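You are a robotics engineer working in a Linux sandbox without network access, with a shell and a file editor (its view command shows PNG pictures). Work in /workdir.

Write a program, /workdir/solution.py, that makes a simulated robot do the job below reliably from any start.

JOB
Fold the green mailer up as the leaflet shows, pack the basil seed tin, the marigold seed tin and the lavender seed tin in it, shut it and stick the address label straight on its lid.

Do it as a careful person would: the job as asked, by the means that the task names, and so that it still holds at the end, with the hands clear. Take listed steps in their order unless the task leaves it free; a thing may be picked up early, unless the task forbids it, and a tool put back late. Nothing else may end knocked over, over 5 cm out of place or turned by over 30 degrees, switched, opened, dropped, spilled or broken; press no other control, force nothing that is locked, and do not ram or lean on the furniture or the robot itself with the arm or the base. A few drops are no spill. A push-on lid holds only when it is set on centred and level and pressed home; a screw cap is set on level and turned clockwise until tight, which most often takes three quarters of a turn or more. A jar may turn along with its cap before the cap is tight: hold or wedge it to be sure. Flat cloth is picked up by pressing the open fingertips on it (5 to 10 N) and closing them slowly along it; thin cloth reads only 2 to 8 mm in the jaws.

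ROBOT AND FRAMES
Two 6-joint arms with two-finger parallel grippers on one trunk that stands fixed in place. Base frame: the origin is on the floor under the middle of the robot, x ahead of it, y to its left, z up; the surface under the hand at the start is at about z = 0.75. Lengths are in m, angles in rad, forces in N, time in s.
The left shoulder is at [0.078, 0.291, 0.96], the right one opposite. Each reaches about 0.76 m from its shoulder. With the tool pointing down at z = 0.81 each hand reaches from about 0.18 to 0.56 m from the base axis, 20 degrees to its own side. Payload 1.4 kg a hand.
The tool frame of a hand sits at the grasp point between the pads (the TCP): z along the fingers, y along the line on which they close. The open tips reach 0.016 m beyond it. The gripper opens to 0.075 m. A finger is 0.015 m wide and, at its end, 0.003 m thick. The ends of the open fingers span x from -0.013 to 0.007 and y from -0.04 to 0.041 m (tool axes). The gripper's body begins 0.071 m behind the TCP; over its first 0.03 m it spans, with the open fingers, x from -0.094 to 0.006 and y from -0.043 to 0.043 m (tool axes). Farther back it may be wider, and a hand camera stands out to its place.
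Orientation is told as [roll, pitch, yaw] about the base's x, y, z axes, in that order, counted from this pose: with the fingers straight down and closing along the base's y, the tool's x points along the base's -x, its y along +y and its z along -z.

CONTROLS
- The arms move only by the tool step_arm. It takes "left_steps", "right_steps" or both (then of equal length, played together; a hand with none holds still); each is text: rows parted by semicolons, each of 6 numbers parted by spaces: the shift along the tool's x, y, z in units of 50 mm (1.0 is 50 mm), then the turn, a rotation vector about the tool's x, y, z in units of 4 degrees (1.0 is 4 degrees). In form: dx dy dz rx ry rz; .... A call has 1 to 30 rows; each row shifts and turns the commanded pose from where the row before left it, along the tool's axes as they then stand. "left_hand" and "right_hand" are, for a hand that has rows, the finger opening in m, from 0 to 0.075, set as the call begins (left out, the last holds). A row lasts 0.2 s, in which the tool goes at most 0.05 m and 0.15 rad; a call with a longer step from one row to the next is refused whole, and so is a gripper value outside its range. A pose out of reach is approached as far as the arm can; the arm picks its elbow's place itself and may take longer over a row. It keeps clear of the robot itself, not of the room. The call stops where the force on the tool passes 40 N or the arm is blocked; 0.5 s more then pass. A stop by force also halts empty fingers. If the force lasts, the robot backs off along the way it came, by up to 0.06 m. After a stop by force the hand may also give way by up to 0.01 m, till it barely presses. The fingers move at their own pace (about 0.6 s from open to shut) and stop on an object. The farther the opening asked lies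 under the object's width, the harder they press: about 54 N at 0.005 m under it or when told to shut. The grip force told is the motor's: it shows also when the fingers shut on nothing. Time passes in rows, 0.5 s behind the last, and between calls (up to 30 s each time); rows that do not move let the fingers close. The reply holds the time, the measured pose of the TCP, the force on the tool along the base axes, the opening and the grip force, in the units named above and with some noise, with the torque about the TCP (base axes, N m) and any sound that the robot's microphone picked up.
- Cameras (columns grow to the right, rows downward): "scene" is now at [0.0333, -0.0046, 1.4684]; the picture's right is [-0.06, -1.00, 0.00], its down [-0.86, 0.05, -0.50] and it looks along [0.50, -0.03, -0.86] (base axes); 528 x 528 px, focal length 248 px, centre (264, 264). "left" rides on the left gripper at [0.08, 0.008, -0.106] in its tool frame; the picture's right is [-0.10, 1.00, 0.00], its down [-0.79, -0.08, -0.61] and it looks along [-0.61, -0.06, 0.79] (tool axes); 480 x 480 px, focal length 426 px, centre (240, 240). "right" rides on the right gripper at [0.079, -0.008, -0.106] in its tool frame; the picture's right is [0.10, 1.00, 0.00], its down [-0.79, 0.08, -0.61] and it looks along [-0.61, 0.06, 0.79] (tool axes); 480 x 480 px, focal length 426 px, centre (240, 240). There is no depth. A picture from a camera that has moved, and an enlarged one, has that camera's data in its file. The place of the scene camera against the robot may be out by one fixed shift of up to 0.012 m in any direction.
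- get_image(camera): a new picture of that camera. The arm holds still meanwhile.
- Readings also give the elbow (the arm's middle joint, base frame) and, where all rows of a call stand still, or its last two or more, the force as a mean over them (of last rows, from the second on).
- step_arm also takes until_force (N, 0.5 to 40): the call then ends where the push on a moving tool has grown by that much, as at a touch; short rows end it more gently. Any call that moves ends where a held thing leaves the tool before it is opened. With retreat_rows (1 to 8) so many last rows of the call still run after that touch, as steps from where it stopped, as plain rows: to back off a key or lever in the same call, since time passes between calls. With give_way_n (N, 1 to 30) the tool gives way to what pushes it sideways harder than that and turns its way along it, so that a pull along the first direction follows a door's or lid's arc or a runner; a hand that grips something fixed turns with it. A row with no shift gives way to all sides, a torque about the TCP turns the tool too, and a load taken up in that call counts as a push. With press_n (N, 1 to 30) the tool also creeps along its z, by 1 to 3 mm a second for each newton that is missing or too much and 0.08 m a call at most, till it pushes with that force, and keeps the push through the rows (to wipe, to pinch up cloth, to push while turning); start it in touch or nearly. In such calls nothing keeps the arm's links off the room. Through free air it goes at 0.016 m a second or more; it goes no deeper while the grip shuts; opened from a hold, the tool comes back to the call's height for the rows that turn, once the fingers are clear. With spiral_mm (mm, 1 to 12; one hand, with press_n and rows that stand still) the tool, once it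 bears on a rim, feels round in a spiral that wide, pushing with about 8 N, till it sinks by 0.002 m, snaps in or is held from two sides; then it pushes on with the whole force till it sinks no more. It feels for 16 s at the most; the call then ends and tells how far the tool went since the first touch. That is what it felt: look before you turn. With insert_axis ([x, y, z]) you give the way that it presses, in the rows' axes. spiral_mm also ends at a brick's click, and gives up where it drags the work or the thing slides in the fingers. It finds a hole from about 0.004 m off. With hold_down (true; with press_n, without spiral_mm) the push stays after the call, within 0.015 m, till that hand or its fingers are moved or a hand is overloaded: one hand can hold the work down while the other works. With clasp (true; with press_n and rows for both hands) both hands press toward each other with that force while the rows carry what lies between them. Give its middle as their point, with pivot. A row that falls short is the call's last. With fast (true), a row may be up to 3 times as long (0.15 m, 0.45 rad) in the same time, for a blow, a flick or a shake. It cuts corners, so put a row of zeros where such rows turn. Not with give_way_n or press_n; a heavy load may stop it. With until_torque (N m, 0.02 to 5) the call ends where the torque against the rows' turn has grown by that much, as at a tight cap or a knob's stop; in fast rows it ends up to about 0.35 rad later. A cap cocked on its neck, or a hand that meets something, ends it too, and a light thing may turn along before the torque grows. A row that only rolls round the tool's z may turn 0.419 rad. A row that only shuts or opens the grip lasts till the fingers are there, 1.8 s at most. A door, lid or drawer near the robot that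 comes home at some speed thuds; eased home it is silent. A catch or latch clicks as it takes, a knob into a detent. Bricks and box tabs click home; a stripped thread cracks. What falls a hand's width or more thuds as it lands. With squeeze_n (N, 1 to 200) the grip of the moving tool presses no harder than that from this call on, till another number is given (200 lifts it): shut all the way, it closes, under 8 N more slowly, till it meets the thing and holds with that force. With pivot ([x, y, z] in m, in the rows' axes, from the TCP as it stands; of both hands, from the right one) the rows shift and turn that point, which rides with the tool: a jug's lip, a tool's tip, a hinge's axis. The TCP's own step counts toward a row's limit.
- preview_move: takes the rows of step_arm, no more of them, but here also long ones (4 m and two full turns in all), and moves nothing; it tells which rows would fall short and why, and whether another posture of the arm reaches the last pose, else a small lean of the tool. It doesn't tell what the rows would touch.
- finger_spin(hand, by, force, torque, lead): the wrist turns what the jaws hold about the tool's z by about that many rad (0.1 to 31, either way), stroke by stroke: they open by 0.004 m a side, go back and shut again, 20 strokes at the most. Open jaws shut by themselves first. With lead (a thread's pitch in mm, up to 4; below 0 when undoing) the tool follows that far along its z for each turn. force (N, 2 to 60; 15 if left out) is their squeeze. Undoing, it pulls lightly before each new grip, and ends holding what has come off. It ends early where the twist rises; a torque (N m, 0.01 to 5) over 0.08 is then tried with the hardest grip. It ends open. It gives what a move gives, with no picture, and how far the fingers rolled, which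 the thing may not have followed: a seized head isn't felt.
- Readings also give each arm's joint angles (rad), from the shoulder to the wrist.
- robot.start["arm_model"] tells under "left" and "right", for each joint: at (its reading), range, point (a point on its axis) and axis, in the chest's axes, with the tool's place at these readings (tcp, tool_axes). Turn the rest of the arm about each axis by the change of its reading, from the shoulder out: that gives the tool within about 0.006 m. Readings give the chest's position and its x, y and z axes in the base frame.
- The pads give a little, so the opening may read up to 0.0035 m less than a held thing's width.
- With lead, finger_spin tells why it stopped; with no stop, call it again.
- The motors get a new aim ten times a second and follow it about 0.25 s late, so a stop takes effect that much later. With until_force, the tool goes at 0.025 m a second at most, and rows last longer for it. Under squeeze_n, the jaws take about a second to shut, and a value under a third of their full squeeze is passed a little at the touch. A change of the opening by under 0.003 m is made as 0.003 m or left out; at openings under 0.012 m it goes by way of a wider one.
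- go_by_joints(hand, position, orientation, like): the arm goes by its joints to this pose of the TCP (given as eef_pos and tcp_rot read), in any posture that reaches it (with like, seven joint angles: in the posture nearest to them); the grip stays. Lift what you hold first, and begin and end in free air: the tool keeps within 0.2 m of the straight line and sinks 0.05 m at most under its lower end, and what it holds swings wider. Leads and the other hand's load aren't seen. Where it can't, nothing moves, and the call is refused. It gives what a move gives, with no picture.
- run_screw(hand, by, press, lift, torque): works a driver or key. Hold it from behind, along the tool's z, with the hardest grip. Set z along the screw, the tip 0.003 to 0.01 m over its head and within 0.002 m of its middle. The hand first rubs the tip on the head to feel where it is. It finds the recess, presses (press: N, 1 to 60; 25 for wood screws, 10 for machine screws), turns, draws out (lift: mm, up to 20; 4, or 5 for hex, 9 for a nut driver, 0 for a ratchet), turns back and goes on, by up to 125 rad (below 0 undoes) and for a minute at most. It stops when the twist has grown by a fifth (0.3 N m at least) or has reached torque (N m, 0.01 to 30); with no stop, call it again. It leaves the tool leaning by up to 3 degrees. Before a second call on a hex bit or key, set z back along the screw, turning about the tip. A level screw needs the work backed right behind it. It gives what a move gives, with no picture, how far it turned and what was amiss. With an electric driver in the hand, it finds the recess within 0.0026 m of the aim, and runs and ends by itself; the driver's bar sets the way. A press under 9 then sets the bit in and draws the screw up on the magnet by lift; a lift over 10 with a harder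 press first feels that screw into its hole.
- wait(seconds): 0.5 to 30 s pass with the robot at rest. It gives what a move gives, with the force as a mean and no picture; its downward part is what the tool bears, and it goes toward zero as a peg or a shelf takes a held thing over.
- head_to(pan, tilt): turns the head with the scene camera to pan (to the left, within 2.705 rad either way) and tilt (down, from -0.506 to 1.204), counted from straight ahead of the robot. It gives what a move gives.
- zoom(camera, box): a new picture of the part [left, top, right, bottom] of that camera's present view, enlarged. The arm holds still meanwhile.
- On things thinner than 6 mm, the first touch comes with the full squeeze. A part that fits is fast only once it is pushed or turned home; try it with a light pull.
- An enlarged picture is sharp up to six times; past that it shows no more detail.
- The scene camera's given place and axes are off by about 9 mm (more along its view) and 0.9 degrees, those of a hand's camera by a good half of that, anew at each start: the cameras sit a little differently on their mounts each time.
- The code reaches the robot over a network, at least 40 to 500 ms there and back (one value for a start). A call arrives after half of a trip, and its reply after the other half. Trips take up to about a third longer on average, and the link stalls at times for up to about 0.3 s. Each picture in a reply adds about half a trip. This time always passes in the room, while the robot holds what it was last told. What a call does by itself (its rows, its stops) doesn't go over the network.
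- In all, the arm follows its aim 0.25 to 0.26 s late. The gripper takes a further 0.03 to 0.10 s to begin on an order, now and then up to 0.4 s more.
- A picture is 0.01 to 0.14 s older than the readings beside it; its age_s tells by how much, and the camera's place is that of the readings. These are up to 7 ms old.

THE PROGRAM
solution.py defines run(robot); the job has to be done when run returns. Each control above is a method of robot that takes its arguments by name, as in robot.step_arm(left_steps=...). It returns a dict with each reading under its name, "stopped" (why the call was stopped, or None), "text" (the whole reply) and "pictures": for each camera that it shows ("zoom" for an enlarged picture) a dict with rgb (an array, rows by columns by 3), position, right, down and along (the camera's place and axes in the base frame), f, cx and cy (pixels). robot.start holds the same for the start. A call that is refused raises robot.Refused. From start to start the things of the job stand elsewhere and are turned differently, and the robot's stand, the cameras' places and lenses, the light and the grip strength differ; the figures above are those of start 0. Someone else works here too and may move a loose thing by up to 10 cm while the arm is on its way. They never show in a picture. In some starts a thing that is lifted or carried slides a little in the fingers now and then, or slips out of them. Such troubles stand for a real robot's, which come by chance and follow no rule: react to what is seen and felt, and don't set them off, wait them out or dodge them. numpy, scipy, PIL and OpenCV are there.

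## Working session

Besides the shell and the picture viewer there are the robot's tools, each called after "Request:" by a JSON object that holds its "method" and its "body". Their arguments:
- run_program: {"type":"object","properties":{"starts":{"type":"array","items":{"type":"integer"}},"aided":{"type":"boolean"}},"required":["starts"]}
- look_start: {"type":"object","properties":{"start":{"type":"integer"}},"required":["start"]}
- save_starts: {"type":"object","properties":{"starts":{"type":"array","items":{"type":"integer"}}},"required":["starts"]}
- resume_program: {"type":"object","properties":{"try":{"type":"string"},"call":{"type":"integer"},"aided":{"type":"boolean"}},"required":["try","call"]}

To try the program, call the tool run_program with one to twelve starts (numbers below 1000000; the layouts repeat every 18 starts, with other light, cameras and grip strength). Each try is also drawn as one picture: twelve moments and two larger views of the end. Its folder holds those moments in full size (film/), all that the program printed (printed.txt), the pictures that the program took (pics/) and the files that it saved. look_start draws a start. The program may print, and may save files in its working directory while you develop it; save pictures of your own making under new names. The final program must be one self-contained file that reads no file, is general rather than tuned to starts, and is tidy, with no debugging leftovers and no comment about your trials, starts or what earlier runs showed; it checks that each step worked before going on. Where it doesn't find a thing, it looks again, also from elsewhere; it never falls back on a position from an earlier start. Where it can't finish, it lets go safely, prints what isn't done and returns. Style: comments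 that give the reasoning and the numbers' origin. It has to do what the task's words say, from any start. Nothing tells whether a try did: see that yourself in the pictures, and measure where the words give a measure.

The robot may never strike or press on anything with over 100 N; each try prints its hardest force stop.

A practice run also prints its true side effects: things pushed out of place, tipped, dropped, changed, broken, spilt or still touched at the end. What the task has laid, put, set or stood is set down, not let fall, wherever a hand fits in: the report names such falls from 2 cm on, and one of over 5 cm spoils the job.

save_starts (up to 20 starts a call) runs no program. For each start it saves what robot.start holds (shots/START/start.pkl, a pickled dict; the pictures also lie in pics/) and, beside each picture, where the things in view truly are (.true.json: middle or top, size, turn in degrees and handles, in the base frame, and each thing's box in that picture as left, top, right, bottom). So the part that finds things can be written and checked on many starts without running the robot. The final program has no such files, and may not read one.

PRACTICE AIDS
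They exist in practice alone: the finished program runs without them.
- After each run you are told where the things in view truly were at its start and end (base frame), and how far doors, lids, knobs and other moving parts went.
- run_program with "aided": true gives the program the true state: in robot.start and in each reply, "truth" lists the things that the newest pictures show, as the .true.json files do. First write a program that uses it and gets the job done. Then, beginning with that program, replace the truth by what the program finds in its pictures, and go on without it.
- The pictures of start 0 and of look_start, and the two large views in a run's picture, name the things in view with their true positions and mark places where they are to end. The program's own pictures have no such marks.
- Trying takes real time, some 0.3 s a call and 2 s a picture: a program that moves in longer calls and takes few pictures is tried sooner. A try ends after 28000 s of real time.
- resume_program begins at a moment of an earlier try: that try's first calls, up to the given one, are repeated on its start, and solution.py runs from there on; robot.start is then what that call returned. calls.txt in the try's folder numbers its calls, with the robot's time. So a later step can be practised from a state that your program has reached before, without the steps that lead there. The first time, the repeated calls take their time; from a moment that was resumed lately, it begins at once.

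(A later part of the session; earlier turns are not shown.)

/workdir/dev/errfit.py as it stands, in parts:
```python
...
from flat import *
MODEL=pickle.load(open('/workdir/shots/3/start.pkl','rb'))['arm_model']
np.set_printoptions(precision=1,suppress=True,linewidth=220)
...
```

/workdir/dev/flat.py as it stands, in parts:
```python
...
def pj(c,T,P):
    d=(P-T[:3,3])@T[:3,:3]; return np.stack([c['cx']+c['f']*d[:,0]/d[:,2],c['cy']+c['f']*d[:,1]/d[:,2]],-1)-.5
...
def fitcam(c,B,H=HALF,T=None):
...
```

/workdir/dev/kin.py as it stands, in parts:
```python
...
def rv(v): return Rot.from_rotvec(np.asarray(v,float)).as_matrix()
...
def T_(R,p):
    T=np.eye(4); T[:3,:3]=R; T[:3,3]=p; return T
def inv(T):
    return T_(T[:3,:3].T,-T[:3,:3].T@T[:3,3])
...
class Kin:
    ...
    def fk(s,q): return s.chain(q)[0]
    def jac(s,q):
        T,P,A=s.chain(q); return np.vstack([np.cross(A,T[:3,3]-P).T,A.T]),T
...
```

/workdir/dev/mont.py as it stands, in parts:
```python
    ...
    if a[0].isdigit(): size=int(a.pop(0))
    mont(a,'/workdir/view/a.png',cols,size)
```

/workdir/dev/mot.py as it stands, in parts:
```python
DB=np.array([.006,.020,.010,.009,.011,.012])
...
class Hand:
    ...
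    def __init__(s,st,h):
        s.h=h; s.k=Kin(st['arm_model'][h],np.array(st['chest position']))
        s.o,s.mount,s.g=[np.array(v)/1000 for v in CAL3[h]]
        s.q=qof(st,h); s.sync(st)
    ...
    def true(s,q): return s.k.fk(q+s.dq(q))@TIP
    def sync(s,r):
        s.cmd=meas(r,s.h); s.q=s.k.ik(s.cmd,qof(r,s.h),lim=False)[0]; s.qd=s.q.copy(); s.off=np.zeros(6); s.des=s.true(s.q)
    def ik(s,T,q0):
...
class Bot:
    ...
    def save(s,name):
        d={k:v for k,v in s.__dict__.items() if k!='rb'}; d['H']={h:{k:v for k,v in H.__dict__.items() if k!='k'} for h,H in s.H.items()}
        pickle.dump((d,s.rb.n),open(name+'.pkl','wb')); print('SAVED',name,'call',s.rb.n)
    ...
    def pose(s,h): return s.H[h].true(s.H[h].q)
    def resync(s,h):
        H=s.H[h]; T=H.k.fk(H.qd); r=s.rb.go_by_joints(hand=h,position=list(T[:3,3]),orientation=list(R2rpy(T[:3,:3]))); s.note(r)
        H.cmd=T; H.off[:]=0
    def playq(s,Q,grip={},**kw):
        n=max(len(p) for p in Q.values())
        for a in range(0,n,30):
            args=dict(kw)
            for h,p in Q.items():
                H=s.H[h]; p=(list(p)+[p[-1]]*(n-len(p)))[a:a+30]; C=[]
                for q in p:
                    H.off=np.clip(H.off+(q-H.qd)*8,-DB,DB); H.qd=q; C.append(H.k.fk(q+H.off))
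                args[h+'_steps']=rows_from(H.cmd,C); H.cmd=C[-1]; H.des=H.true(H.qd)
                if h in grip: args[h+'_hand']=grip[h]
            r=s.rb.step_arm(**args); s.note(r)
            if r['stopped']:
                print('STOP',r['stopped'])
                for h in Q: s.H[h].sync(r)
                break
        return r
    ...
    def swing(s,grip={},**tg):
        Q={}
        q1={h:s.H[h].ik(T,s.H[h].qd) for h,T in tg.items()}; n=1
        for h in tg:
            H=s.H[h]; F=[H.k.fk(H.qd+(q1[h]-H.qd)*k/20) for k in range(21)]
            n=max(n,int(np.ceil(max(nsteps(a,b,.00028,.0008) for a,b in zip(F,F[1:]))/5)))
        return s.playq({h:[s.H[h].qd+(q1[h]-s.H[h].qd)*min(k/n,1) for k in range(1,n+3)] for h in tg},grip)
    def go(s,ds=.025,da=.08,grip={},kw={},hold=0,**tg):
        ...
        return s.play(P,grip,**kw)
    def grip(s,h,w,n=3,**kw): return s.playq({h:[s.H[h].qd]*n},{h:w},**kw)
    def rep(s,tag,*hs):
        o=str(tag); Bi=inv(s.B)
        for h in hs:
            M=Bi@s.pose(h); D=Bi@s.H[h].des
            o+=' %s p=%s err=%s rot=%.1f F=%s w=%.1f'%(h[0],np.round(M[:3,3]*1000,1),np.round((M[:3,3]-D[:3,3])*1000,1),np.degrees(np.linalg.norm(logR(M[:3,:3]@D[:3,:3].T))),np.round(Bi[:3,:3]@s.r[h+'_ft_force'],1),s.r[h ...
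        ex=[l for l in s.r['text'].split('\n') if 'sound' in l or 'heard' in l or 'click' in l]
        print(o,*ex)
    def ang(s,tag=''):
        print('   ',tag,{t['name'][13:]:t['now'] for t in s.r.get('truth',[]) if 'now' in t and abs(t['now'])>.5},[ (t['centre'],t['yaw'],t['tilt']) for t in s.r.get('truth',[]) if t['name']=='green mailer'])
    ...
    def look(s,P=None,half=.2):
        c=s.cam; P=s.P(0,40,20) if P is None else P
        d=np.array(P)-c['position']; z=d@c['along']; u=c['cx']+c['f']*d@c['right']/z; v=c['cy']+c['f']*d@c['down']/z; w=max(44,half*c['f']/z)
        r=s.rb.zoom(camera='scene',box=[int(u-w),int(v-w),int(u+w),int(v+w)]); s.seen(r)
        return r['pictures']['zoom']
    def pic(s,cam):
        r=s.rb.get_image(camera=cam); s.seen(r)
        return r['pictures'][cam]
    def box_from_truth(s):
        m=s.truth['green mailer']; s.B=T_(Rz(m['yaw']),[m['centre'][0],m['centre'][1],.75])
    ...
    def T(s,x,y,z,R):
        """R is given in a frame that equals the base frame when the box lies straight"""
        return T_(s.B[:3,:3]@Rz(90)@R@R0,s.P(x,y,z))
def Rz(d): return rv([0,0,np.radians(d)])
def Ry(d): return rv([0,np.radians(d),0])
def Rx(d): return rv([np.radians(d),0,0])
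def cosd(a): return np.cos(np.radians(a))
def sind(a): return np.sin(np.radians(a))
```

```bash
cd /workdir; cat > dev/shape.py <<'E'
import sys; sys.path.insert(0,'dev')
from flat import *
from PIL import Image
D=pickle.load(open('runs/009_start3/data.pkl','rb'))
B=T_(rv([0,0,np.radians(-92.9)]),[.461,-.066,.75])
C=fitcam(D[0]['pic'],B)['T']
ims=[]
for d in D[1:]:
    print(d['tag'])
    tipv=d['tag'].endswith('tip') or d['tag'].endswith('open')
    S=4000 if tipv else 1600
    zs=np.arange(-.14,.01,1/S) if tipv else np.arange(-.34,.035,1/S)
    us=np.arange(-.10,.05,1/S) if tipv else np.arange(-.2,.175,1/S)
    if d['tag'].startswith('top'): us=us+.025
    U,Z=np.meshgrid(us,zs)
    P=np.stack([U,0*U,Z],-1) if d['tag'].startswith('side') else np.stack([0*U,U,Z],-1)
    P=P@d['T'][:3,:3].T+d['T'][:3,3]
    uv=pj(d['pic'],C,P.reshape(-1,3)).reshape(P.shape[:2]+(2,)).astype(np.float32)
    im=cv2.remap(d['pic']['rgb'],uv[...,0],uv[...,1],cv2.INTER_CUBIC); im=(255*(im/255)**.6).astype(np.uint8)
    st=.02 if tipv else .05
    for u in np.arange(-.2,.2,st):
        k=int((u-us[0])*S); cv2.line(im,(k,0),(k,600),(255,255,0),1); cv2.putText(im,'%d'%round(u*1000),(k+2,12),0,.4,(255,0,0))
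    for z in np.arange(-.4,.04,st):
        k=int((z-zs[0])*S); cv2.line(im,(0,k),(600,k),(255,255,0),1); cv2.putText(im,'%d'%round(z*1000),(2,k-2),0,.4,(255,0,0))
    ims.append(im[:600,:600])
W=Image.new('RGB',(600*min(3,len(ims)),600*((len(ims)+2)//3)))
for i,im in enumerate(ims): W.paste(Image.fromarray(im),(600*(i%3),600*(i//3)))
W.save('view/a.png')
MODEL=pickle.load(open('/workdir/shots/3/start.pkl','rb'))['arm_model']; k=Kin(MODEL['right'],np.array([0,0,.96]))
L=pickle.load(open('runs/009_start3/log.pkl','rb'))
E=np.array([q-c for c,q,w in L]); Tq=np.array([k.jac(q)[0].T@w for c,q,w in L])
np.set_printoptions(precision=2,suppress=True,linewidth=200)
print(np.c_[E*1000,Tq])
for j in range(6): print(j,np.polyfit(E[:,j],Tq[:,j],1))
E
python3 dev/shape.py; head -5 runs/009_start3/printed.txt
```

```text
side2
side2_tip
top
top_tip
top_open
[[ -0.44 -31.65 -11.21  29.62  -3.12  -2.5   -0.16  -2.05  -0.72   0.23  -0.     0.05]
 [ -0.8  -42.05 -13.13  42.29  -3.23  -2.84  -0.12  -2.47  -0.57   0.49  -0.05   0.04]
 [ -0.45 -59.14 -16.33  63.    -3.12  -2.51  -0.22  -4.    -0.97   0.68  -0.04   0.04]
 [ -0.45 -77.21 -18.74  83.95  -3.12  -2.51  -0.22  -5.28  -1.42   0.83  -0.08   0.08]
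 [  6.83 -66.71 -20.83  64.84 -15.64  28.23   0.09  -4.74  -1.43   0.68  -0.35   0.24]
 [ 10.26 -59.81 -22.18  62.31 -47.64  37.11   0.54  -4.29  -1.08   0.73  -0.72   0.37]
 [ -9.83 -77.48  -3.19  94.92  19.07  -8.99  -0.58  -4.99  -0.73   1.24   0.24  -0.04]
 [-17.92 -77.64  -2.54  99.32  42.58 -21.96  -0.96  -5.41  -0.97   1.21   0.55  -0.1 ]
 [  3.7  -79.03  -0.53  98.96  12.66  31.96  -0.21  -5.28  -0.86   1.36  -0.13   0.29]
 [ -5.98 -36.77 -21.12  56.42   3.22   6.04  -0.34  -3.87  -1.56   0.2    0.02   0.  ]
 [  1.38 -75.21  -5.08  74.17   6.54  24.71  -0.18  -5.    -0.91   1.1   -0.12   0.21]
 [  5.45  -2.19  -0.22  33.36   6.43  21.31   0.07  -1.41  -0.28   0.3   -0.14   0.11]
 [  4.04  19.22   6.81  -6.04   5.5    9.3    0.05   0.36   0.15  -0.02  -0.    -0.02]
 [  1.03 -27.29 -17.16  25.23   1.25   3.3   -0.18  -1.66  -0.65  -0.16   0.08  -0.05]
 [  1.26 -34.8  -17.51  33.25   1.4    3.48  -0.15  -2.44  -0.61  -0.03   0.07  -0.03]
 [  1.43 -48.56 -14.38  42.17   1.78   3.36   0.04  -3.15  -0.73  -0.02   0.03  -0.03]
 [  1.5  -61.21 -13.9   55.43   3.8    3.43   0.08  -3.96  -0.63   0.15   0.01  -0.07]
 [ 13.05 -41.24 -13.79  48.33   0.81  12.61   0.67  -4.61  -0.93   0.01  -0.17   0.05]
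 [ 18.88 -24.34 -16.73  48.94 -19.64  17.36   1.05  -3.35  -0.75  -0.03  -0.37   0.13]
 [ -9.34 -64.56  17.4   21.52  11.21 -20.31  -0.43  -3.52   0.18   0.52   0.25  -0.11]
 [-15.22 -65.22  22.82  15.64  31.45 -28.27  -0.9   -3.74   0.25   0.59   0.51  -0.2 ]
 [  8.01 -74.53  25.01  46.49  20.32   6.21   0.24  -4.42   0.64   1.02   0.01   0.01]
 [ -1.93 -11.73 -10.65   1.07   0.91 -13.39   0.02  -2.77  -1.09  -0.35   0.06  -0.05]
 [  4.75 -63.31  19.36  12.3    8.88   1.25   0.37  -3.58   0.36   0.62  -0.01  -0.  ]
 [  4.87   0.79  15.39  -8.34   8.97   1.34   0.07  -1.24   0.14   0.23  -0.01   0.03]
 [  4.26  25.02  16.61 -32.63   6.31   1.1    0.12   0.38   0.11   0.    -0.03   0.04]]
0 [51.24 -0.1 ]
1 [49.04 -1.14]
2 [34.91 -0.42]
3 [9.98 0.02]
4 [13.7  -0.07]
5 [7.08 0.01]
side right [0.36 0.   0.98] e=0.0000 q=[ 0.41  0.76  1.93  1.99 -0.44  1.05]
side2 r p=[ -61.8 -105.6  227.7] err=[-1.2 -1.2 -2.3] rot=0.9 F=[ 1.  -0.5  1.9] w=0.0
top r p=[ -61.1 -104.6  231.3] err=[-0.5 -0.2  1.4] rot=0.2 F=[-0.3  1.1 -1.7] w=0.0
top2 right [0.36 0.   0.98] e=0.0000 q=[ 0.34  0.64  2.36 -1.5   0.31  2.63]
(0, 0, -2) r p=[219.9 -92.2   0.7] err=[-0.2 -2.1  2.7] rot=0.5 F=[ 1.7 -1.4  9.7] w=0.0
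```

View /workdir/view/a.png

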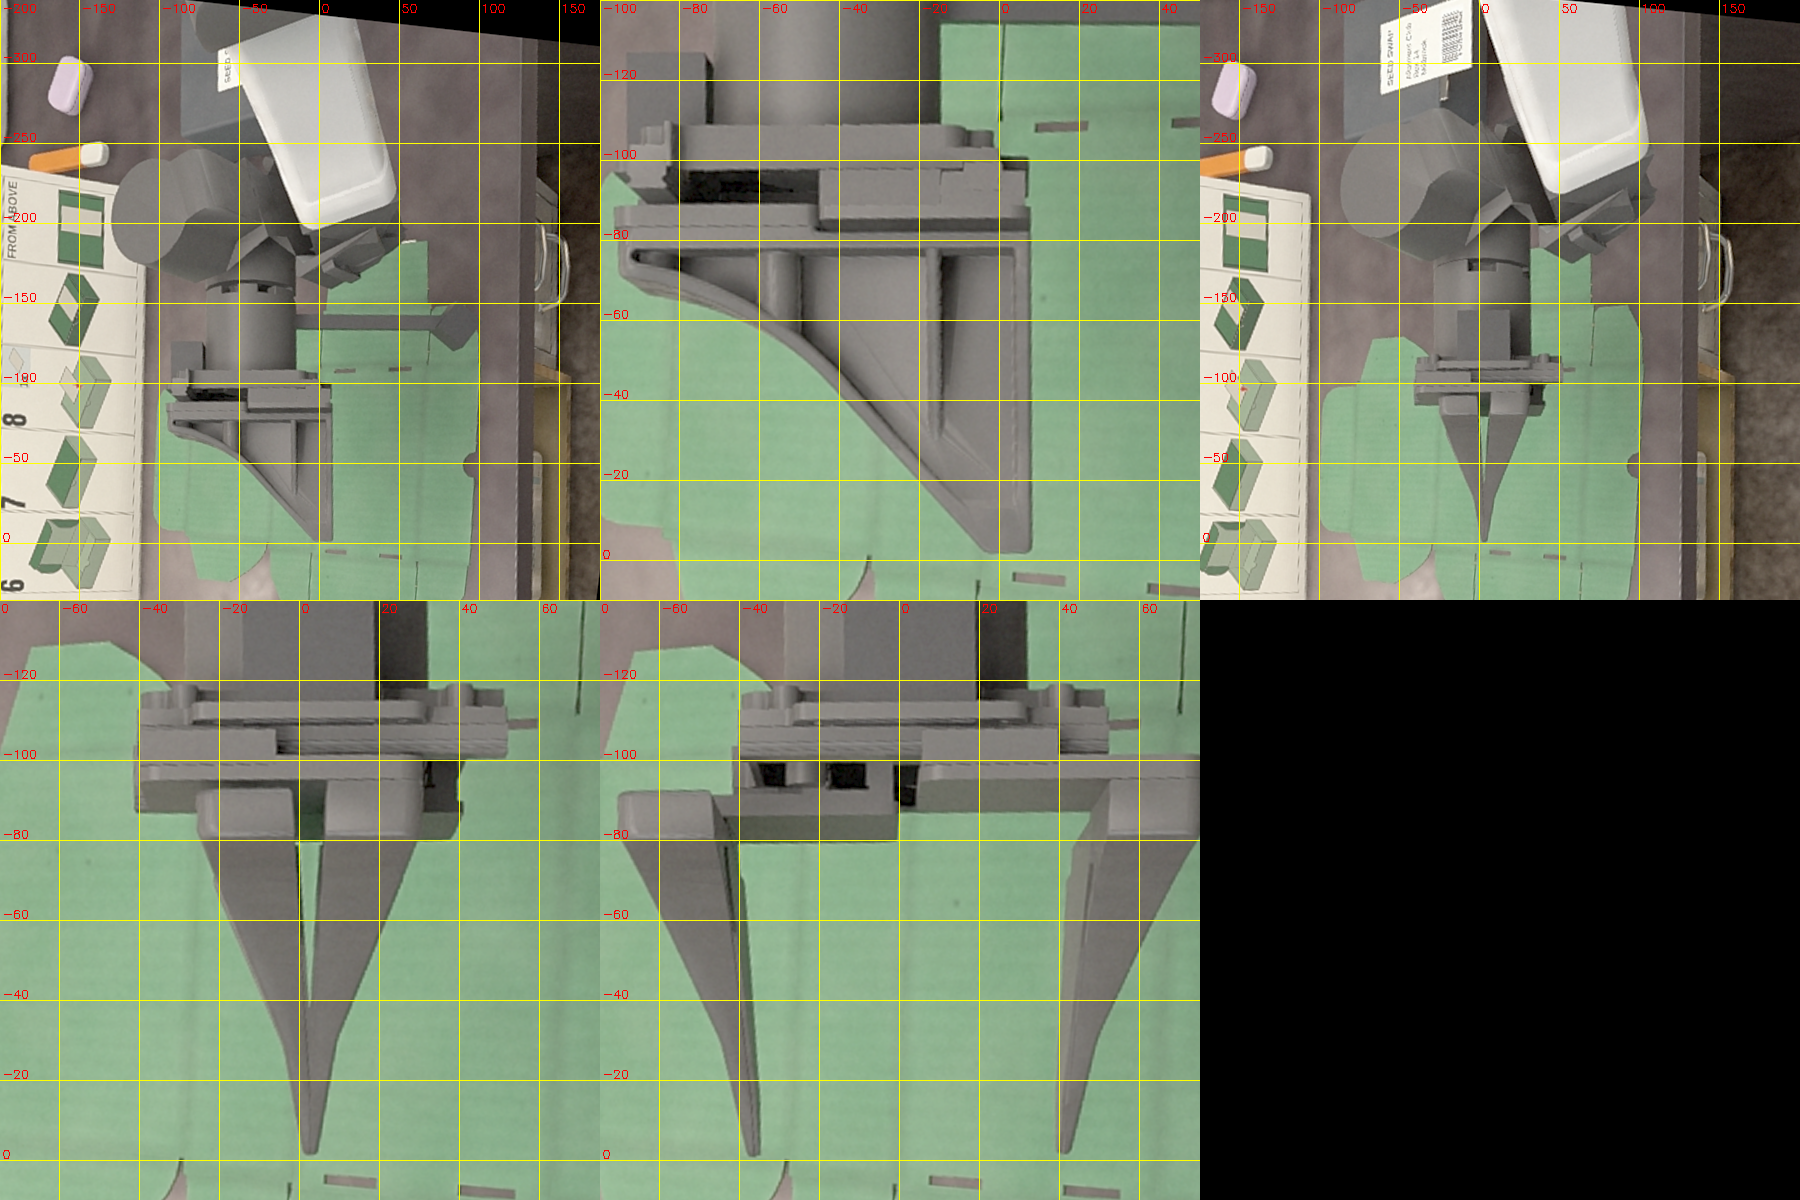

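```bash
cd /workdir; python3 - <<'E'
s=open('dev/mot.py').read()
s=s.replace("TIP=T_(","KP=np.array([70,70,70,10,10.5,10.])\nTIP=T_(")
s=s.replace("s.off=np.zeros(6); s.des=s.true(s.q)","s.off=np.zeros(6); s.des=s.true(s.q); s.F=np.zeros(3); s.Fn=np.zeros(3)")
s=s.replace("""                for q in p:
                    H.off=np.clip(H.off+(q-H.qd)*8,-DB,DB); H.qd=q; C.append(H.k.fk(q+H.off))
""","""                F0=H.F.copy()
                for i,q in enumerate(p):
                    F=F0+(H.Fn-F0)*min(1,(i+1)/min(len(p),5)); J,M=H.k.jac(q); dq=J.T@np.r_[F,np.cross(M[:3,2]*.016,F)]/KP
                    H.off=np.clip(H.off+(q+dq-H.qd-getattr(H,'dqf',0))*8,-DB,DB); H.qd=q; H.dqf=dq; H.F=F; C.append(H.k.fk(q+H.off+dq))
""")
s=s.replace("    def grip(s,h,w","""    def force(s,h,F,n=5):
        s.H[h].Fn=s.B[:3,:3]@np.array(F,float)
        if n: return s.playq({h:[s.H[h].qd]*n})
    def grip(s,h,w""")
s=s.replace("        print(o,*ex)","        print(o,*ex,{t['name'][13:]:t['now'] for t in s.r.get('truth',[]) if 'now' in t and abs(t['now'])>.5},*[(np.round(Bi@np.r_[t['centre'],1]*1000)[:3].tolist(),t['yaw'],t['tilt']) for t in s.r.get('truth',[]) if t['name']=='green mailer'])")
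s=s.replace("DB=np","np.set_printoptions(suppress=True)\nDB=np")
open('dev/mot.py','w').write(s)
E
cat > dev/e4.py <<'E'
def run(robot):
    b=Bot(robot); b.box_from_truth(); T=b.T
    b.look()
    RL=Rz(-80)@Ry(-35); RR=Rz(90)@Rx(15)@Ry(-30)
    b.swing(left=T(-70,0,100,RL),right=T(60,-112,100,RR),grip={'left':0,'right':0}); b.resync('left'); b.resync('right')
    b.go(left=T(-70,0,20,RL),right=T(60,-112,20,RR),hold=2); b.rep('z','left','right')
    b.go(left=T(-70,0,7,RL),right=T(60,-112,3,RR),hold=2); b.rep('z','left','right')
    b.force('left',[0,0,-7]); b.rep('hold','left','right')
    b.save('s1')
    b.force('right',[0,0,-1]); b.rep('f','right')
    for y in (-108,-104,-101,-97,-93):
        b.go(right=T(60,y,3,RR),ds=.005); b.rep('y%g'%y,'right')
    b.pic('right'); b.force('right',[0,0,0])
    for a in (5,10,15,20,30,40,50,60,70,80,90,100,110,120):
        r=40 if a<40 else 35; b.go(right=T(60,-54-r*cosd(a),3+r*sind(a),RR),ds=.005); b.rep('a%g'%a,'right')
        if a%60==0: b.look()
    b.go(right=[T(60,-110,30,RR),T(60,-130,100,RR)])
    b.look(); b.ang()
E
cat dev/kin.py dev/mot.py dev/e4.py > solution.py
```

```text
(no output)
```

Request:
{"method": "run_program", "body": {"starts": [3], "aided": true}}

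```text
start 3: the program ran to its end; ended at 38 s after 33 calls; force stops 0; side effects: sp mailer is still touched; picture: runs/010_start3/film.png
truly, at the start (base frame, m): green mailer middle [0.461, -0.066, 0.751], turned -93.0 degrees; basil seed tin middle [0.474, 0.274, 0.782], turned -87.0 degrees; green mailer inside top [0.465, -0.066, 0.752], turned -93.0 degrees; marigold seed tin middle [0.478, 0.198, 0.782], turned -87.0 degrees; lavender seed tin middle [0.55, 0.278, 0.782], turned -87.0 degrees; address label middle [0.524, -0.42, 0.825], turned -90.0 degrees; label feeder middle [0.56, -0.42, 0.787], turned -90.0 degrees; green mailer right inner wall middle [0.453, -0.231, 0.751], turned to 0.0 degrees (shut 90.0, open 0.0); green mailer right front ear middle [0.379, -0.168, 0.751], turned to -0.0 degrees (shut 90.0, open 0.0); green mailer right wall top middle [0.454, -0.204, 0.751], turned to 0.0 degrees (shut 90.0, open 0.0); seed tin tray middle [0.514, 0.238, 0.765], turned -87.0 degrees; green mailer right outer wall middle [0.455, -0.177, 0.751], turned to -0.0 degrees (shut 90.0, open 0.0); tomato seed tin middle [0.554, 0.202, 0.782], turned -87.0 degrees; green mailer right back ear middle [0.532, -0.176, 0.751], turned to 0.0 degrees (shut 90.0, open 0.0)
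truly, at the end (base frame, m): green mailer middle [0.461, -0.066, 0.751], turned -93.0 degrees; basil seed tin middle [0.474, 0.274, 0.782], turned -87.0 degrees; green mailer inside top [0.465, -0.066, 0.752], turned -93.0 degrees; marigold seed tin middle [0.478, 0.198, 0.782], turned -87.0 degrees; address label middle [0.524, -0.42, 0.825], turned -90.0 degrees; green mailer left outer wall middle [0.467, 0.045, 0.751], turned to 0.0 degrees (shut 90.0, open 0.0); green mailer left wall top middle [0.468, 0.072, 0.751], turned to -0.0 degrees (shut 90.0, open 0.0); green mailer left front ear middle [0.39, 0.044, 0.751], turned to 0.0 degrees (shut 90.0, open 0.0); green mailer left inner wall middle [0.469, 0.099, 0.751], turned to -0.0 degrees (shut 90.0, open 0.0); green mailer back wall middle [0.54, -0.07, 0.751], turned to 0.0 degrees (shut 90.0, open 0.0); green mailer front wall middle [0.383, -0.062, 0.751], turned to 0.0 degrees (shut 90.0, open 0.0); green mailer right front ear middle [0.379, -0.169, 0.751], turned to 0.0 degrees (shut 90.0, open 0.0); green mailer left lid wing middle [0.624, 0.022, 0.751], turned to 0.0 degrees (shut 90.0, open 0.0); green mailer lid middle [0.617, -0.073, 0.751], turned to -0.0 degrees (shut 90.0, open 0.0); green mailer right inner wall middle [0.453, -0.231, 0.751], turned to -0.0 degrees (shut 90.0, open 0.0); green mailer right back ear middle [0.533, -0.176, 0.751], turned to 0.0 degrees (shut 90.0, open 0.0)
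truly, parts that move: green mailer right inner wall turns from 90 (shut) to 0 (open) degrees: 0 at the start, 0 to 0 on the way, -0 at the end; green mailer right front ear turns from 90 (shut) to 0 (open) degrees: -0 at the start, -0 to -0 on the way, 0 at the end; green mailer right wall top turns from 90 (shut) to 0 (open) degrees: 0 at the start, 0 to 0 on the way, -0 at the end; green mailer right outer wall turns from 90 (shut) to 0 (open) degrees: -0 at the start, -0 to -0 on the way, 0 at the end; green mailer right back ear turns from 90 (shut) to 0 (open) degrees: 0 at the start, 0 to 0 on the way, 0 at the end; green mailer left outer wall turns from 90 (shut) to 0 (open) degrees: -0 at the start, -0 to -0 on the way, 0 at the end; green mailer left wall top turns from 90 (shut) to 0 (open) degrees: 0 at the start, 0 to 0 on the way, -0 at the end; green mailer front wall turns from 90 (shut) to 0 (open) degrees: 0 at the start, 0 to 0.9 on the way, 0 at the end
 9.2] w=0.0 r p=[  62.5 -115.4    2.8] err=[ 2.5 -3.4 -0.1] rot=1.1 F=[0.8 0.3 4.6] w=0.0 {} ([0.0, 0.0, 1.0], -93.0, 0)
SAVED s1 call 7
f r p=[  62.3 -115.6    2.6] err=[ 2.3 -3.6 -0.3] rot=1.0 F=[0.1 0.6 6. ] w=0.0 {} ([0.0, 0.0, 1.0], -93.0, 0)
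y-108 r p=[  63.  -114.8    2.5] err=[ 3.  -6.8 -0.5] rot=1.5 F=[-0.3 -3.6  3.1] w=0.0 {} ([0.0, 0.0, 1.0], -93.0, 0)
y-104 r p=[  63.2 -114.6    2.5] err=[  3.1 -10.5  -0.5] rot=2.2 F=[-0.3 -3.6  2.2] w=0.0 {} ([0.0, 0.0, 1.0], -93.0, 0)
y-101 r p=[  63.3 -113.7    2.8] err=[  3.3 -12.7  -0.2] rot=2.5 F=[-0.1 -3.2  3. ] w=0.0 {} ([0.0, 0.0, 1.0], -93.0, 0)
y-97 r p=[  63.6 -112.2    2.7] err=[  3.6 -15.1  -0.3] rot=3.0 F=[-0.2 -3.6  2.1] w=0.0 {} ([0.0, 0.0, 1.0], -93.0, 0)
y-93 r p=[  64.1 -109.2    2.7] err=[  4.1 -16.1  -0.2] rot=3.2 F=[ 0.4 -3.7  2.8] w=0.0 {} ([0.0, 0.0, 1.0], -93.0, 0)
a5 r p=[  62.9 -105.1    4.5] err=[  2.9 -11.3  -1.9] rot=2.6 F=[ 0.2  1.5 -0.7] w=0.0 {'front wall': 0.8} ([0.0, 0.0, 1.0], -93.0, 0)
a10 r p=[  61.1 -100.2    7.9] err=[ 1.1 -6.7 -2. ] rot=1.8 F=[ 0.  -0.4 -1.3] w=0.0 {} ([0.0, 0.0, 1.0], -93.0, 0)
a15 r p=[ 60.4 -97.3  11.2] err=[ 0.3 -4.7 -2.1] rot=1.2 F=[-0.1  0.4 -0.8] w=0.0 {} ([0.0, 0.0, 1.0], -93.0, 0)
a20 r p=[ 60.2 -94.   14.5] err=[ 0.2 -2.4 -2.1] rot=0.9 F=[-0.6 -0.3 -1.5] w=0.0 {} ([0.0, 0.0, 1.0], -93.0, 0)
a30 r p=[ 59.4 -90.6  20.5] err=[-0.6 -1.9 -2.4] rot=0.7 F=[-0.5  0.8 -2.2] w=0.0 {} ([0.0, 0.0, 1.0], -93.0, 0)
a40 r p=[ 60.7 -80.5  26.3] err=[0.7 0.3 0.9] rot=0.5 F=[ 0.5 -2.4  0.1] w=0.0 {} ([0.0, 0.0, 1.0], -93.0, 0)
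a50 r p=[ 60.  -77.5  30.1] err=[-0.  -0.9  0.3] rot=0.4 F=[-0.7 -1.9  1. ] w=0.0 {} ([0.0, 0.0, 1.0], -93.0, 0)
a60 r p=[ 60.3 -71.9  33.5] err=[ 0.3 -0.3  0.2] rot=0.4 F=[ 0.4 -3.2  0.9] w=0.0 {} ([0.0, 0.0, 1.0], -93.0, 0)
a70 r p=[ 59.7 -67.1  35.9] err=[-0.3 -1.2  0.1] rot=0.4 F=[-0.7 -1.4  1.4] w=0.0 {} ([0.0, 0.0, 1.0], -93.0, 0)
a80 r p=[ 59.1 -61.5  37.3] err=[-0.9 -1.4 -0.1] rot=0.4 F=[ 0.1 -2.   0.3] w=0.0 {} ([0.0, 0.0, 1.0], -93.0, 0)
a90 r p=[ 59.7 -55.9  38.5] err=[-0.3 -1.9  0.5] rot=0.4 F=[ 1.1 -1.7  0.3] w=0.0 {} ([0.0, 0.0, 1.0], -93.0, 0)
a100 r p=[ 60.1 -49.7  37.4] err=[ 0.1 -1.7  0. ] rot=0.5 F=[-0.2 -2.8  0.5] w=0.0 {} ([0.0, 0.0, 1.0], -93.0, 0)
a110 r p=[ 59.5 -43.9  36. ] err=[-0.5 -1.9  0.2] rot=0.5 F=[-0.3 -2.8  0.7] w=0.0 {} ([0.0, 0.0, 1.0], -93.0, 0)
a120 r p=[ 60.5 -38.5  33.9] err=[ 0.5 -2.   0.6] rot=0.5 F=[ 0.5 -2.8 -0.3] w=0.0 {} ([0.0, 0.0, 1.0], -93.0, 0)
     {} [([0.461, -0.066, 0.751], -93.0, 0)]
```

```bash
cd /workdir; cat > dev/e4.py <<'E'
def run(robot):
    b=Bot(robot,'/workdir/runs/010_start3/s1.pkl'); T=b.T
    RL=Rz(-80)@Ry(-35); RR=Rz(90)@Rx(15)@Ry(-30)
    b.go(right=[T(60,-112,12,RR),T(60,-107,12,RR)],hold=2); b.rep('up','right')
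    b.go(right=T(60,-107,3,RR),ds=.004,hold=2); b.rep('dn','right')
    for F in ([0,2,-.5],[0,4,-.5],[0,5,0]):
        b.force('right',F); b.rep(F,'right')
    b.pic('right')
    for a in (2,4,6,9,12,15,20):
        r=51; b.go(right=T(60,-54-r*cosd(a),3+r*sind(a),RR),ds=.005); b.rep('a%g'%a,'right')
    b.pic('right')
    b.force('right',[0,0,0]);
    for a in (20,30,40,50,60,70,80,90,100,110,120):
        r=45 if a<40 else 38; b.go(right=T(60,-54-r*cosd(a),3+r*sind(a),RR),ds=.005); b.rep('a%g'%a,'right')
        if a%60==0: b.look()
    b.go(right=[T(60,-110,30,RR),T(60,-130,100,RR)])
    b.look(); b.ang()
E
cat dev/kin.py dev/mot.py dev/e4.py > solution.py
```

```text
(no output)
```

Request:
{"method": "resume_program", "body": {"try": "010_start3", "call": 7, "aided": true}}

```text
start 3: the program ran to its end; ended at 44 s after 30 calls; force stops 0; side effects: sp mailer is still touched; picture: runs/011_start3/film.png
truly, at the start (base frame, m): green mailer middle [0.461, -0.066, 0.751], turned -93.0 degrees; basil seed tin middle [0.474, 0.274, 0.782], turned -87.0 degrees; green mailer inside top [0.465, -0.066, 0.752], turned -93.0 degrees; marigold seed tin middle [0.478, 0.198, 0.782], turned -87.0 degrees; lavender seed tin middle [0.55, 0.278, 0.782], turned -87.0 degrees; address label middle [0.524, -0.42, 0.825], turned -90.0 degrees; label feeder middle [0.56, -0.42, 0.787], turned -90.0 degrees; green mailer right inner wall middle [0.453, -0.231, 0.751], turned to 0.0 degrees (shut 90.0, open 0.0); green mailer right front ear middle [0.379, -0.168, 0.751], turned to -0.0 degrees (shut 90.0, open 0.0); green mailer right wall top middle [0.454, -0.204, 0.751], turned to 0.0 degrees (shut 90.0, open 0.0); seed tin tray middle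 [0.514, 0.238, 0.765], turned -87.0 degrees; green mailer right outer wall middle [0.455, -0.177, 0.751], turned to -0.0 degrees (shut 90.0, open 0.0); tomato seed tin middle [0.554, 0.202, 0.782], turned -87.0 degrees; green mailer right back ear middle [0.532, -0.176, 0.751], turned to 0.0 degrees (shut 90.0, open 0.0)
truly, at the end (base frame, m): green mailer middle [0.473, -0.066, 0.751], turned -85.0 degrees; basil seed tin middle [0.474, 0.274, 0.782], turned -87.0 degrees; green mailer inside top [0.477, -0.065, 0.752], turned -85.0 degrees; marigold seed tin middle [0.478, 0.198, 0.782], turned -87.0 degrees; address label middle [0.524, -0.42, 0.825], turned -90.0 degrees; green mailer left outer wall middle [0.464, 0.045, 0.751], turned to 0.0 degrees (shut 90.0, open 0.0); green mailer left wall top middle [0.462, 0.072, 0.751], turned to -0.0 degrees (shut 90.0, open 0.0); green mailer left front ear middle [0.388, 0.034, 0.751], turned to 0.0 degrees (shut 90.0, open 0.0); green mailer left inner wall middle [0.46, 0.099, 0.751], turned to -0.0 degrees (shut 90.0, open 0.0); green mailer back wall middle [0.552, -0.059, 0.751], turned to 0.0 degrees (shut 90.0, open 0.0); green mailer front wall middle [0.395, -0.072, 0.751], turned to 0.0 degrees (shut 90.0, open 0.0); green mailer right front ear middle [0.405, -0.178, 0.751], turned to 0.0 degrees (shut 90.0, open 0.0); green mailer left lid wing middle [0.623, 0.043, 0.751], turned to 0.0 degrees (shut 90.0, open 0.0); green mailer lid middle [0.629, -0.053, 0.751], turned to -0.0 degrees (shut 90.0, open 0.0); green mailer right back ear middle [0.559, -0.165, 0.751], turned to 0.0 degrees (shut 90.0, open 0.0); tomato seed tin middle [0.554, 0.202, 0.782], turned -87.0 degrees
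truly, parts that move: green mailer right inner wall turns from 90 (shut) to 0 (open) degrees: 0 at the start, 0 to 0 on the way, 0 at the end; green mailer right front ear turns from 90 (shut) to 0 (open) degrees: -0 at the start, -0 to -0 on the way, 0 at the end; green mailer right wall top turns from 90 (shut) to 0 (open) degrees: 0 at the start, 0 to 0 on the way, 0 at the end; green mailer right outer wall turns from 90 (shut) to 0 (open) degrees: -0 at the start, -0 to -0 on the way, -0 at the end; green mailer right back ear turns from 90 (shut) to 0 (open) degrees: 0 at the start, 0 to 0 on the way, 0 at the end; green mailer left outer wall turns from 90 (shut) to 0 (open) degrees: -0 at the start, -0 to -0 on the way, 0 at the end; green mailer left wall top turns from 90 (shut) to 0 (open) degrees: 0 at the start, 0 to 0 on the way, -0 at the end; green mailer front wall turns from 90 (shut) to 0 (open) degrees: 0 at the start, 0 to 0 on the way, 0 at the end
.0, 1.0], -93.0, 0)
[0, 2, -0.5] r p=[  61.8 -105.2    3.7] err=[1.8 1.9 0.7] rot=0.5 F=[ 0.5 -3.5 -0.3] w=0.0 {} ([0.0, 0.0, 1.0], -93.0, 0)
[0, 4, -0.5] r p=[ 58.5 -92.    4.8] err=[-1.6 15.   1.9] rot=3.0 F=[-0.9 -1.7 -0.4] w=0.0 {} ([-0.0, 8.0, 1.0], -88.0, 0)
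[0, 5, 0] r p=[ 58.2 -85.3   5.3] err=[-1.8 21.8  2.4] rot=4.5 F=[-0.4 -0.7  0.4] w=0.0 {} ([-1.0, 12.0, 1.0], -86.0, 0)
a2 r p=[ 55.8 -67.4  10.2] err=[-4.2 37.7  5.5] rot=7.6 F=[-0.1  0.7  0. ] w=0.0 {} ([-1.0, 12.0, 1.0], -85.0, 0)
a4 r p=[ 54.8 -62.1  12.5] err=[-5.3 42.8  6. ] rot=8.9 F=[-0.2 -0.  -1.6] w=0.0 {} ([-1.0, 12.0, 1.0], -85.0, 0)
a6 r p=[ 54.5 -61.6  13.4] err=[-5.5 43.2  5.1] rot=8.9 F=[-0.8 -0.  -1.7] w=0.0 {} ([-1.0, 12.0, 1.0], -85.0, 0)
a9 r p=[ 54.1 -60.5  15.5] err=[-5.9 43.9  4.6] rot=9.2 F=[-0.9 -0.1 -1.3] w=0.0 {} ([-1.0, 12.0, 1.0], -85.0, 0)
a12 r p=[ 54.3 -61.1  18. ] err=[-5.7 42.9  4.5] rot=9.2 F=[-0.9  0.1 -1. ] w=0.0 {} ([-1.0, 12.0, 1.0], -85.0, 0)
a15 r p=[ 54.7 -61.8  20.3] err=[-5.3 41.5  4.1] rot=9.0 F=[-0.3 -0.5 -0.8] w=0.0 {} ([-1.0, 12.0, 1.0], -85.0, 0)
a20 r p=[ 54.4 -60.6  23.6] err=[-5.6 41.4  3.2] rot=9.1 F=[-0.3  0.2 -0.9] w=0.0 {} ([-1.0, 12.0, 1.0], -85.0, 0)
a20 r p=[ 60.4 -97.2  17.8] err=[ 0.3 -0.9 -0.6] rot=0.4 F=[ 0.4 -3.   1.2] w=0.0 {} ([-1.0, 12.0, 1.0], -85.0, 0)
a30 r p=[ 61.7 -94.4  22.7] err=[ 1.6 -1.4 -2.7] rot=0.5 F=[-0.1  0.6 -0.9] w=0.0 {} ([-1.0, 12.0, 1.0], -85.0, 0)
a40 r p=[ 60.3 -82.9  26.8] err=[ 0.3  0.2 -0.6] rot=0.3 F=[-0.1 -2.5  0.3] w=0.0 {} ([-1.0, 12.0, 1.0], -85.0, 0)
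a50 r p=[ 60.8 -79.2  31.3] err=[ 0.8 -0.7 -0.7] rot=0.3 F=[ 0.3 -2.3  0. ] w=0.0 {} ([-1.0, 12.0, 1.0], -85.0, 0)
a60 r p=[ 61.  -74.8  34.8] err=[ 1.  -1.8 -1.1] rot=0.2 F=[ 0.5 -3.   0.4] w=0.0 {} ([-1.0, 12.0, 1.0], -85.0, 0)
a70 r p=[ 61.5 -68.9  37.8] err=[ 1.5 -1.8 -0.8] rot=0.2 F=[-0.4 -2.3 -0.1] w=0.0 {} ([-1.0, 12.0, 1.0], -85.0, 0)
a80 r p=[ 61.4 -60.9  39.3] err=[ 1.4 -0.3 -1. ] rot=0.2 F=[ 0.5 -3.3  0.8] w=0.0 {} ([-1.0, 12.0, 1.0], -85.0, 0)
a90 r p=[ 60.4 -55.1  41.3] err=[ 0.4 -1.1  0.3] rot=0.2 F=[-0.8 -1.4  1.3] w=0.0 {} ([-1.0, 12.0, 1.0], -85.0, 0)
a100 r p=[ 61.  -48.6  40.2] err=[ 1.  -1.2 -0.1] rot=0.2 F=[ 0.  -2.2  0.2] w=0.0 {} ([-1.0, 12.0, 1.0], -85.0, 0)
a110 r p=[ 61.4 -42.5  37. ] err=[ 1.4 -1.4 -1.7] rot=0.3 F=[ 1.1 -1.9  0.2] w=0.0 {} ([-1.0, 12.0, 1.0], -85.0, 0)
a120 r p=[ 60.8 -35.4  35.4] err=[ 0.8 -0.4 -0.5] rot=0.3 F=[ 0.9 -1.8 -0.4] w=0.0 {} ([-1.0, 12.0, 1.0], -85.0, 0)
     {} [([0.473, -0.066, 0.751], -85.0, 0)]
```

```bash
cd /workdir; cat > dev/e4.py <<'E'
def run(robot):
    b=Bot(robot); b.box_from_truth(); T=b.T
    b.look()
    RL=Rz(-90)@Ry(-38); RR=Rz(90)@Rx(15)@Ry(-35)
    b.swing(left=T(-70,10,100,RL),right=T(45,-108,100,RR),grip={'left':.075,'right':0}); b.resync('left'); b.resync('right')
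    b.go(left=T(-70,10,20,RL),right=T(45,-108,20,RR),hold=2); b.rep('z','left','right')
    b.go(left=T(-70,10,7,RL),right=T(45,-108,7,RR),hold=2); b.rep('z','left','right')
    b.force('left',[0,0,-9]); b.rep('hold','left','right')
    b.save('s1')
    b.go(right=T(45,-107,3,RR),ds=.004,hold=2); b.rep('dn','right')
    for F in ([0,2,-.5],[0,3,-.5]):
        b.force('right',F); b.rep(F,'right')
    b.pic('right')
    for a in (2,4,6,9,12,15,20):
        r=51; b.go(right=T(45,-54-r*cosd(a),3+r*sind(a),RR),ds=.005); b.rep('a%g'%a,'right')
    b.pic('right')
    b.force('right',[0,0,0]);
    for a in (20,30,40,50,60,70,80,90,100,110,120):
        r=45 if a<40 else 38; b.go(right=T(45,-54-r*cosd(a),3+r*sind(a),RR),ds=.005); b.rep('a%g'%a,'right')
        if a%60==0: b.look()
    b.go(right=[T(45,-110,30,RR),T(45,-130,100,RR)])
    b.look(); b.ang()
E
cat dev/kin.py dev/mot.py dev/e4.py > solution.py
```

```text
(no output)
```

Request:
{"method": "run_program", "body": {"starts": [3], "aided": true}}

```text
start 3: the program ran to its end; ended at 41 s after 35 calls; force stops 0; side effects: sp mailer is still touched; sp mailer back is still touched; picture: runs/012_start3/film.png
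truly, at the start (base frame, m): green mailer middle [0.461, -0.066, 0.751], turned -93.0 degrees; basil seed tin middle [0.474, 0.274, 0.782], turned -87.0 degrees; green mailer inside top [0.465, -0.066, 0.752], turned -93.0 degrees; marigold seed tin middle [0.478, 0.198, 0.782], turned -87.0 degrees; lavender seed tin middle [0.55, 0.278, 0.782], turned -87.0 degrees; address label middle [0.524, -0.42, 0.825], turned -90.0 degrees; label feeder middle [0.56, -0.42, 0.787], turned -90.0 degrees; green mailer right inner wall middle [0.453, -0.231, 0.751], turned to 0.0 degrees (shut 90.0, open 0.0); green mailer right front ear middle [0.379, -0.168, 0.751], turned to -0.0 degrees (shut 90.0, open 0.0); green mailer right wall top middle [0.454, -0.204, 0.751], turned to 0.0 degrees (shut 90.0, open 0.0); seed tin tray middle [0.514, 0.238, 0.765], turned -87.0 degrees; green mailer right outer wall middle [0.455, -0.177, 0.751], turned to -0.0 degrees (shut 90.0, open 0.0); tomato seed tin middle [0.554, 0.202, 0.782], turned -87.0 degrees; green mailer right back ear middle [0.532, -0.176, 0.751], turned to 0.0 degrees (shut 90.0, open 0.0)
truly, at the end (base frame, m): green mailer middle [0.465, -0.068, 0.751], turned -91.0 degrees; basil seed tin middle [0.474, 0.274, 0.782], turned -87.0 degrees; green mailer inside top [0.469, -0.068, 0.752], turned -91.0 degrees; marigold seed tin middle [0.478, 0.198, 0.782], turned -87.0 degrees; green mailer left outer wall middle [0.466, 0.043, 0.751], turned to 0.0 degrees (shut 90.0, open 0.0); green mailer left wall top middle [0.466, 0.07, 0.751], turned to -0.0 degrees (shut 90.0, open 0.0); green mailer left inner wall middle [0.467, 0.097, 0.751], turned to -0.0 degrees (shut 90.0, open 0.0); green mailer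 left front ear middle [0.389, 0.039, 0.751], turned to 0.0 degrees (shut 90.0, open 0.0); green mailer back wall middle [0.543, -0.069, 0.751], turned to 0.0 degrees (shut 90.0, open 0.0); green mailer front wall middle [0.386, -0.067, 0.751], turned to -0.0 degrees (shut 90.0, open 0.0); green mailer right front ear middle [0.386, -0.174, 0.751], turned to 0.0 degrees (shut 90.0, open 0.0); green mailer left lid wing middle [0.624, 0.026, 0.751], turned to 0.0 degrees (shut 90.0, open 0.0); green mailer lid middle [0.62, -0.07, 0.751], turned to 0.0 degrees (shut 90.0, open 0.0); green mailer right back ear middle [0.54, -0.176, 0.751], turned to 0.0 degrees (shut 90.0, open 0.0); tomato seed tin middle [0.554, 0.202, 0.782], turned -87.0 degrees; green mailer right inner wall middle [0.463, -0.233, 0.751], turned to 0.0 degrees (shut 90.0, open 0.0)
truly, parts that move: green mailer right inner wall turns from 90 (shut) to 0 (open) degrees: 0 at the start, 0 to 0 on the way, 0 at the end; green mailer right front ear turns from 90 (shut) to 0 (open) degrees: -0 at the start, -0 to -0 on the way, 0 at the end; green mailer right wall top turns from 90 (shut) to 0 (open) degrees: 0 at the start, 0 to 0 on the way, 0 at the end; green mailer right outer wall turns from 90 (shut) to 0 (open) degrees: -0 at the start, -0 to -0 on the way, -0 at the end; green mailer right back ear turns from 90 (shut) to 0 (open) degrees: 0 at the start, 0 to 0 on the way, 0 at the end; green mailer left outer wall turns from 90 (shut) to 0 (open) degrees: -0 at the start, -0 to -0 on the way, 0 at the end; green mailer left wall top turns from 90 (shut) to 0 (open) degrees: 0 at the start, 0 to 0 on the way, -0 at the end; green mailer front wall turns from 90 (shut) to 0 (open) degrees: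 0 at the start, 0 to 0 on the way, -0 at the end
0.1  0.7] w=0.0 {} ([0.0, 0.0, 1.0], -93.0, 0)
SAVED s1 call 7
dn r p=[  47.  -108.4    3.2] err=[ 1.9 -1.4  0.2] rot=0.4 F=[ 0.3 -1.9  3.2] w=0.0 {} ([0.0, 0.0, 1.0], -93.0, 0)
[0, 2, -0.5] r p=[  46.8 -105.4    3.8] err=[1.8 1.7 0.8] rot=0.6 F=[ 1.9 -3.9  1. ] w=0.0 {} ([0.0, 0.0, 1.0], -93.0, 0)
[0, 3, -0.5] r p=[  47.2 -104.2    4.1] err=[2.2 2.8 1.1] rot=0.7 F=[ 1.1 -3.6  0.2] w=0.0 {} ([0.0, 0.0, 1.0], -93.0, 0)
a2 r p=[  48.5 -100.     5.5] err=[3.5 5.1 0.7] rot=1.3 F=[-0.8 -3.3  0.1] w=0.0 {} ([2.0, 3.0, 1.0], -91.0, 0)
a4 r p=[ 44.3 -83.9   7.6] err=[-0.7 21.1  1.1] rot=4.4 F=[-0.   0.4 -1.2] w=0.0 {} ([2.0, 3.0, 1.0], -91.0, 0)
a6 r p=[ 44.2 -83.4   8.5] err=[-0.8 21.4  0.2] rot=4.6 F=[-0.4 -0.4 -1.4] w=0.0 {} ([2.0, 3.0, 1.0], -91.0, 0)
a9 r p=[ 43.4 -81.6  11.9] err=[-1.7 22.8  0.9] rot=5.1 F=[-1.4 -0.3 -1. ] w=0.0 {} ([2.0, 3.0, 1.0], -91.0, 0)
a12 r p=[ 43.5 -81.3  12.8] err=[-1.5 22.6 -0.8] rot=5.2 F=[-0.3  0.7 -1.7] w=0.0 {} ([2.0, 4.0, 1.0], -91.0, 0)
a15 r p=[ 43.4 -81.1  15.9] err=[-1.6 22.3 -0.2] rot=5.3 F=[-0.2 -0.7 -1.1] w=0.0 {} ([2.0, 4.0, 1.0], -91.0, 0)
a20 r p=[ 42.8 -79.3  19.9] err=[-2.3 22.7 -0.5] rot=5.3 F=[-0.1  0.4 -0.8] w=0.0 {} ([2.0, 4.0, 1.0], -91.0, 0)
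a20 r p=[ 46.6 -97.6  17.4] err=[ 1.5 -1.2 -1. ] rot=0.4 F=[ 0.6 -2.1  1. ] w=0.0 {} ([2.0, 4.0, 1.0], -91.0, 0)
a30 r p=[ 47.4 -93.2  23.2] err=[ 2.4 -0.2 -2.3] rot=0.3 F=[-0.3 -0.9 -1. ] w=0.0 {} ([2.0, 4.0, 1.0], -91.0, 0)
a40 r p=[ 46.7 -84.3  25.7] err=[ 1.7 -1.1 -1.7] rot=0.3 F=[ 0.8 -1.8  0.6] w=0.0 {} ([2.0, 4.0, 1.0], -91.0, 0)
a50 r p=[ 46.2 -79.3  30.9] err=[ 1.2 -0.8 -1.2] rot=0.4 F=[ 0.5 -3.   0.4] w=0.0 {} ([2.0, 4.0, 1.0], -91.0, 0)
a60 r p=[ 45.5 -74.1  34.5] err=[ 0.5 -1.1 -1.3] rot=0.4 F=[-0.2 -1.5  0.2] w=0.0 {} ([2.0, 4.0, 1.0], -91.0, 0)
a70 r p=[ 45.6 -68.3  37.2] err=[ 0.6 -1.3 -1.5] rot=0.3 F=[ 0.2 -2.5  0.3] w=0.0 {} ([2.0, 4.0, 1.0], -91.0, 0)
a80 r p=[ 45.2 -62.8  39.3] err=[ 0.2 -2.2 -1.1] rot=0.3 F=[ 0.2 -2.1  1. ] w=0.0 {} ([2.0, 4.0, 1.0], -91.0, 0)
a90 r p=[ 46.6 -55.   39.6] err=[ 1.6 -1.  -1.3] rot=0.3 F=[ 0.2 -3.4  0.8] w=0.0 {} ([2.0, 4.0, 1.0], -91.0, 0)
a100 r p=[ 46.3 -49.1  39.7] err=[ 1.3 -1.7 -0.7] rot=0.3 F=[ 0.3 -2.4  0.6] w=0.0 {} ([2.0, 4.0, 1.0], -91.0, 0)
a110 r p=[ 46.6 -42.7  37.8] err=[ 1.6 -1.7 -0.9] rot=0.4 F=[ 0.6 -2.7 -0.3] w=0.0 {} ([2.0, 4.0, 1.0], -91.0, 0)
a120 r p=[ 47.2 -37.3  35. ] err=[ 2.2 -2.3 -0.9] rot=0.4 F=[ 0.1 -2.8  0.3] w=0.0 {} ([2.0, 4.0, 1.0], -91.0, 0)
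     {} [([0.465, -0.068, 0.751], -91.0, 0)]
```

```bash
cd /workdir; cat > dev/e6.py <<'E'
def run(robot):
    b=Bot(robot); b.box_from_truth(); T=b.T
    b.look()
    RL=Rz(-90)@Ry(-20)
    b.swing(left=T(-70,0,100,RL),right=T(200,0,100,Rx(9)),grip={'left':.06,'right':0}); b.resync('left'); b.resync('right')
    b.go(left=T(-70,0,20,RL),hold=2); b.go(left=T(-70,0,5,RL),hold=2)
    b.force('left',[0,0,-10]); b.rep('hold','left')
    b.save('s1'); b.pic('right')
    for name,R,off,w in(('V1_9',Rx(9),(0,2,0),0),('V1_0',Rx(0),(0,2,0),0),('V1_25',Rx(25),(0,0,0),0),('V2',Rz(-90),(6,0,0),0),('V3_8',Rx(8),(0,-20,0),.04),('V3_30',Rx(30),(0,-21,0),.04),('V4',Rx(62),(0,-21,0),.04)):
        O=T_(np.eye(3),-np.array(off)/1000); b.box_from_truth()
        G=lambda x,z:T(x,0,z,R)@O
        try: b.swing(right=G(194,60),grip={'right':w})
        except Unreach as e: print(name,e); continue
        b.go(right=G(193,12),hold=2); b.go(right=G(193,0),ds=.004,hold=2)
        def rep(t):
            p=(inv(b.B)@b.pose('right')@inv(O))[:3,3]*1000
            print(name,t,np.round(p,1),np.round(inv(b.B)[:3,:3]@b.r['right_ft_force'],1),{t['name'][13:]:t['now'] for t in b.r.get('truth',[]) if 'now' in t and abs(t['now'])>.5})
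        b.pic('right'); rep('down')
        b.force('right',[-3,0,0]); rep('push')
        for z in (2,4,6,9,12,16):
            b.go(right=G(193,z),ds=.002); rep(z)
        b.force('right',[0,0,0]); b.go(right=[G(205,20),G(205,60)]); rep('off')
E
cat dev/kin.py dev/mot.py dev/e6.py > solution.py
```

```text
(no output)
```

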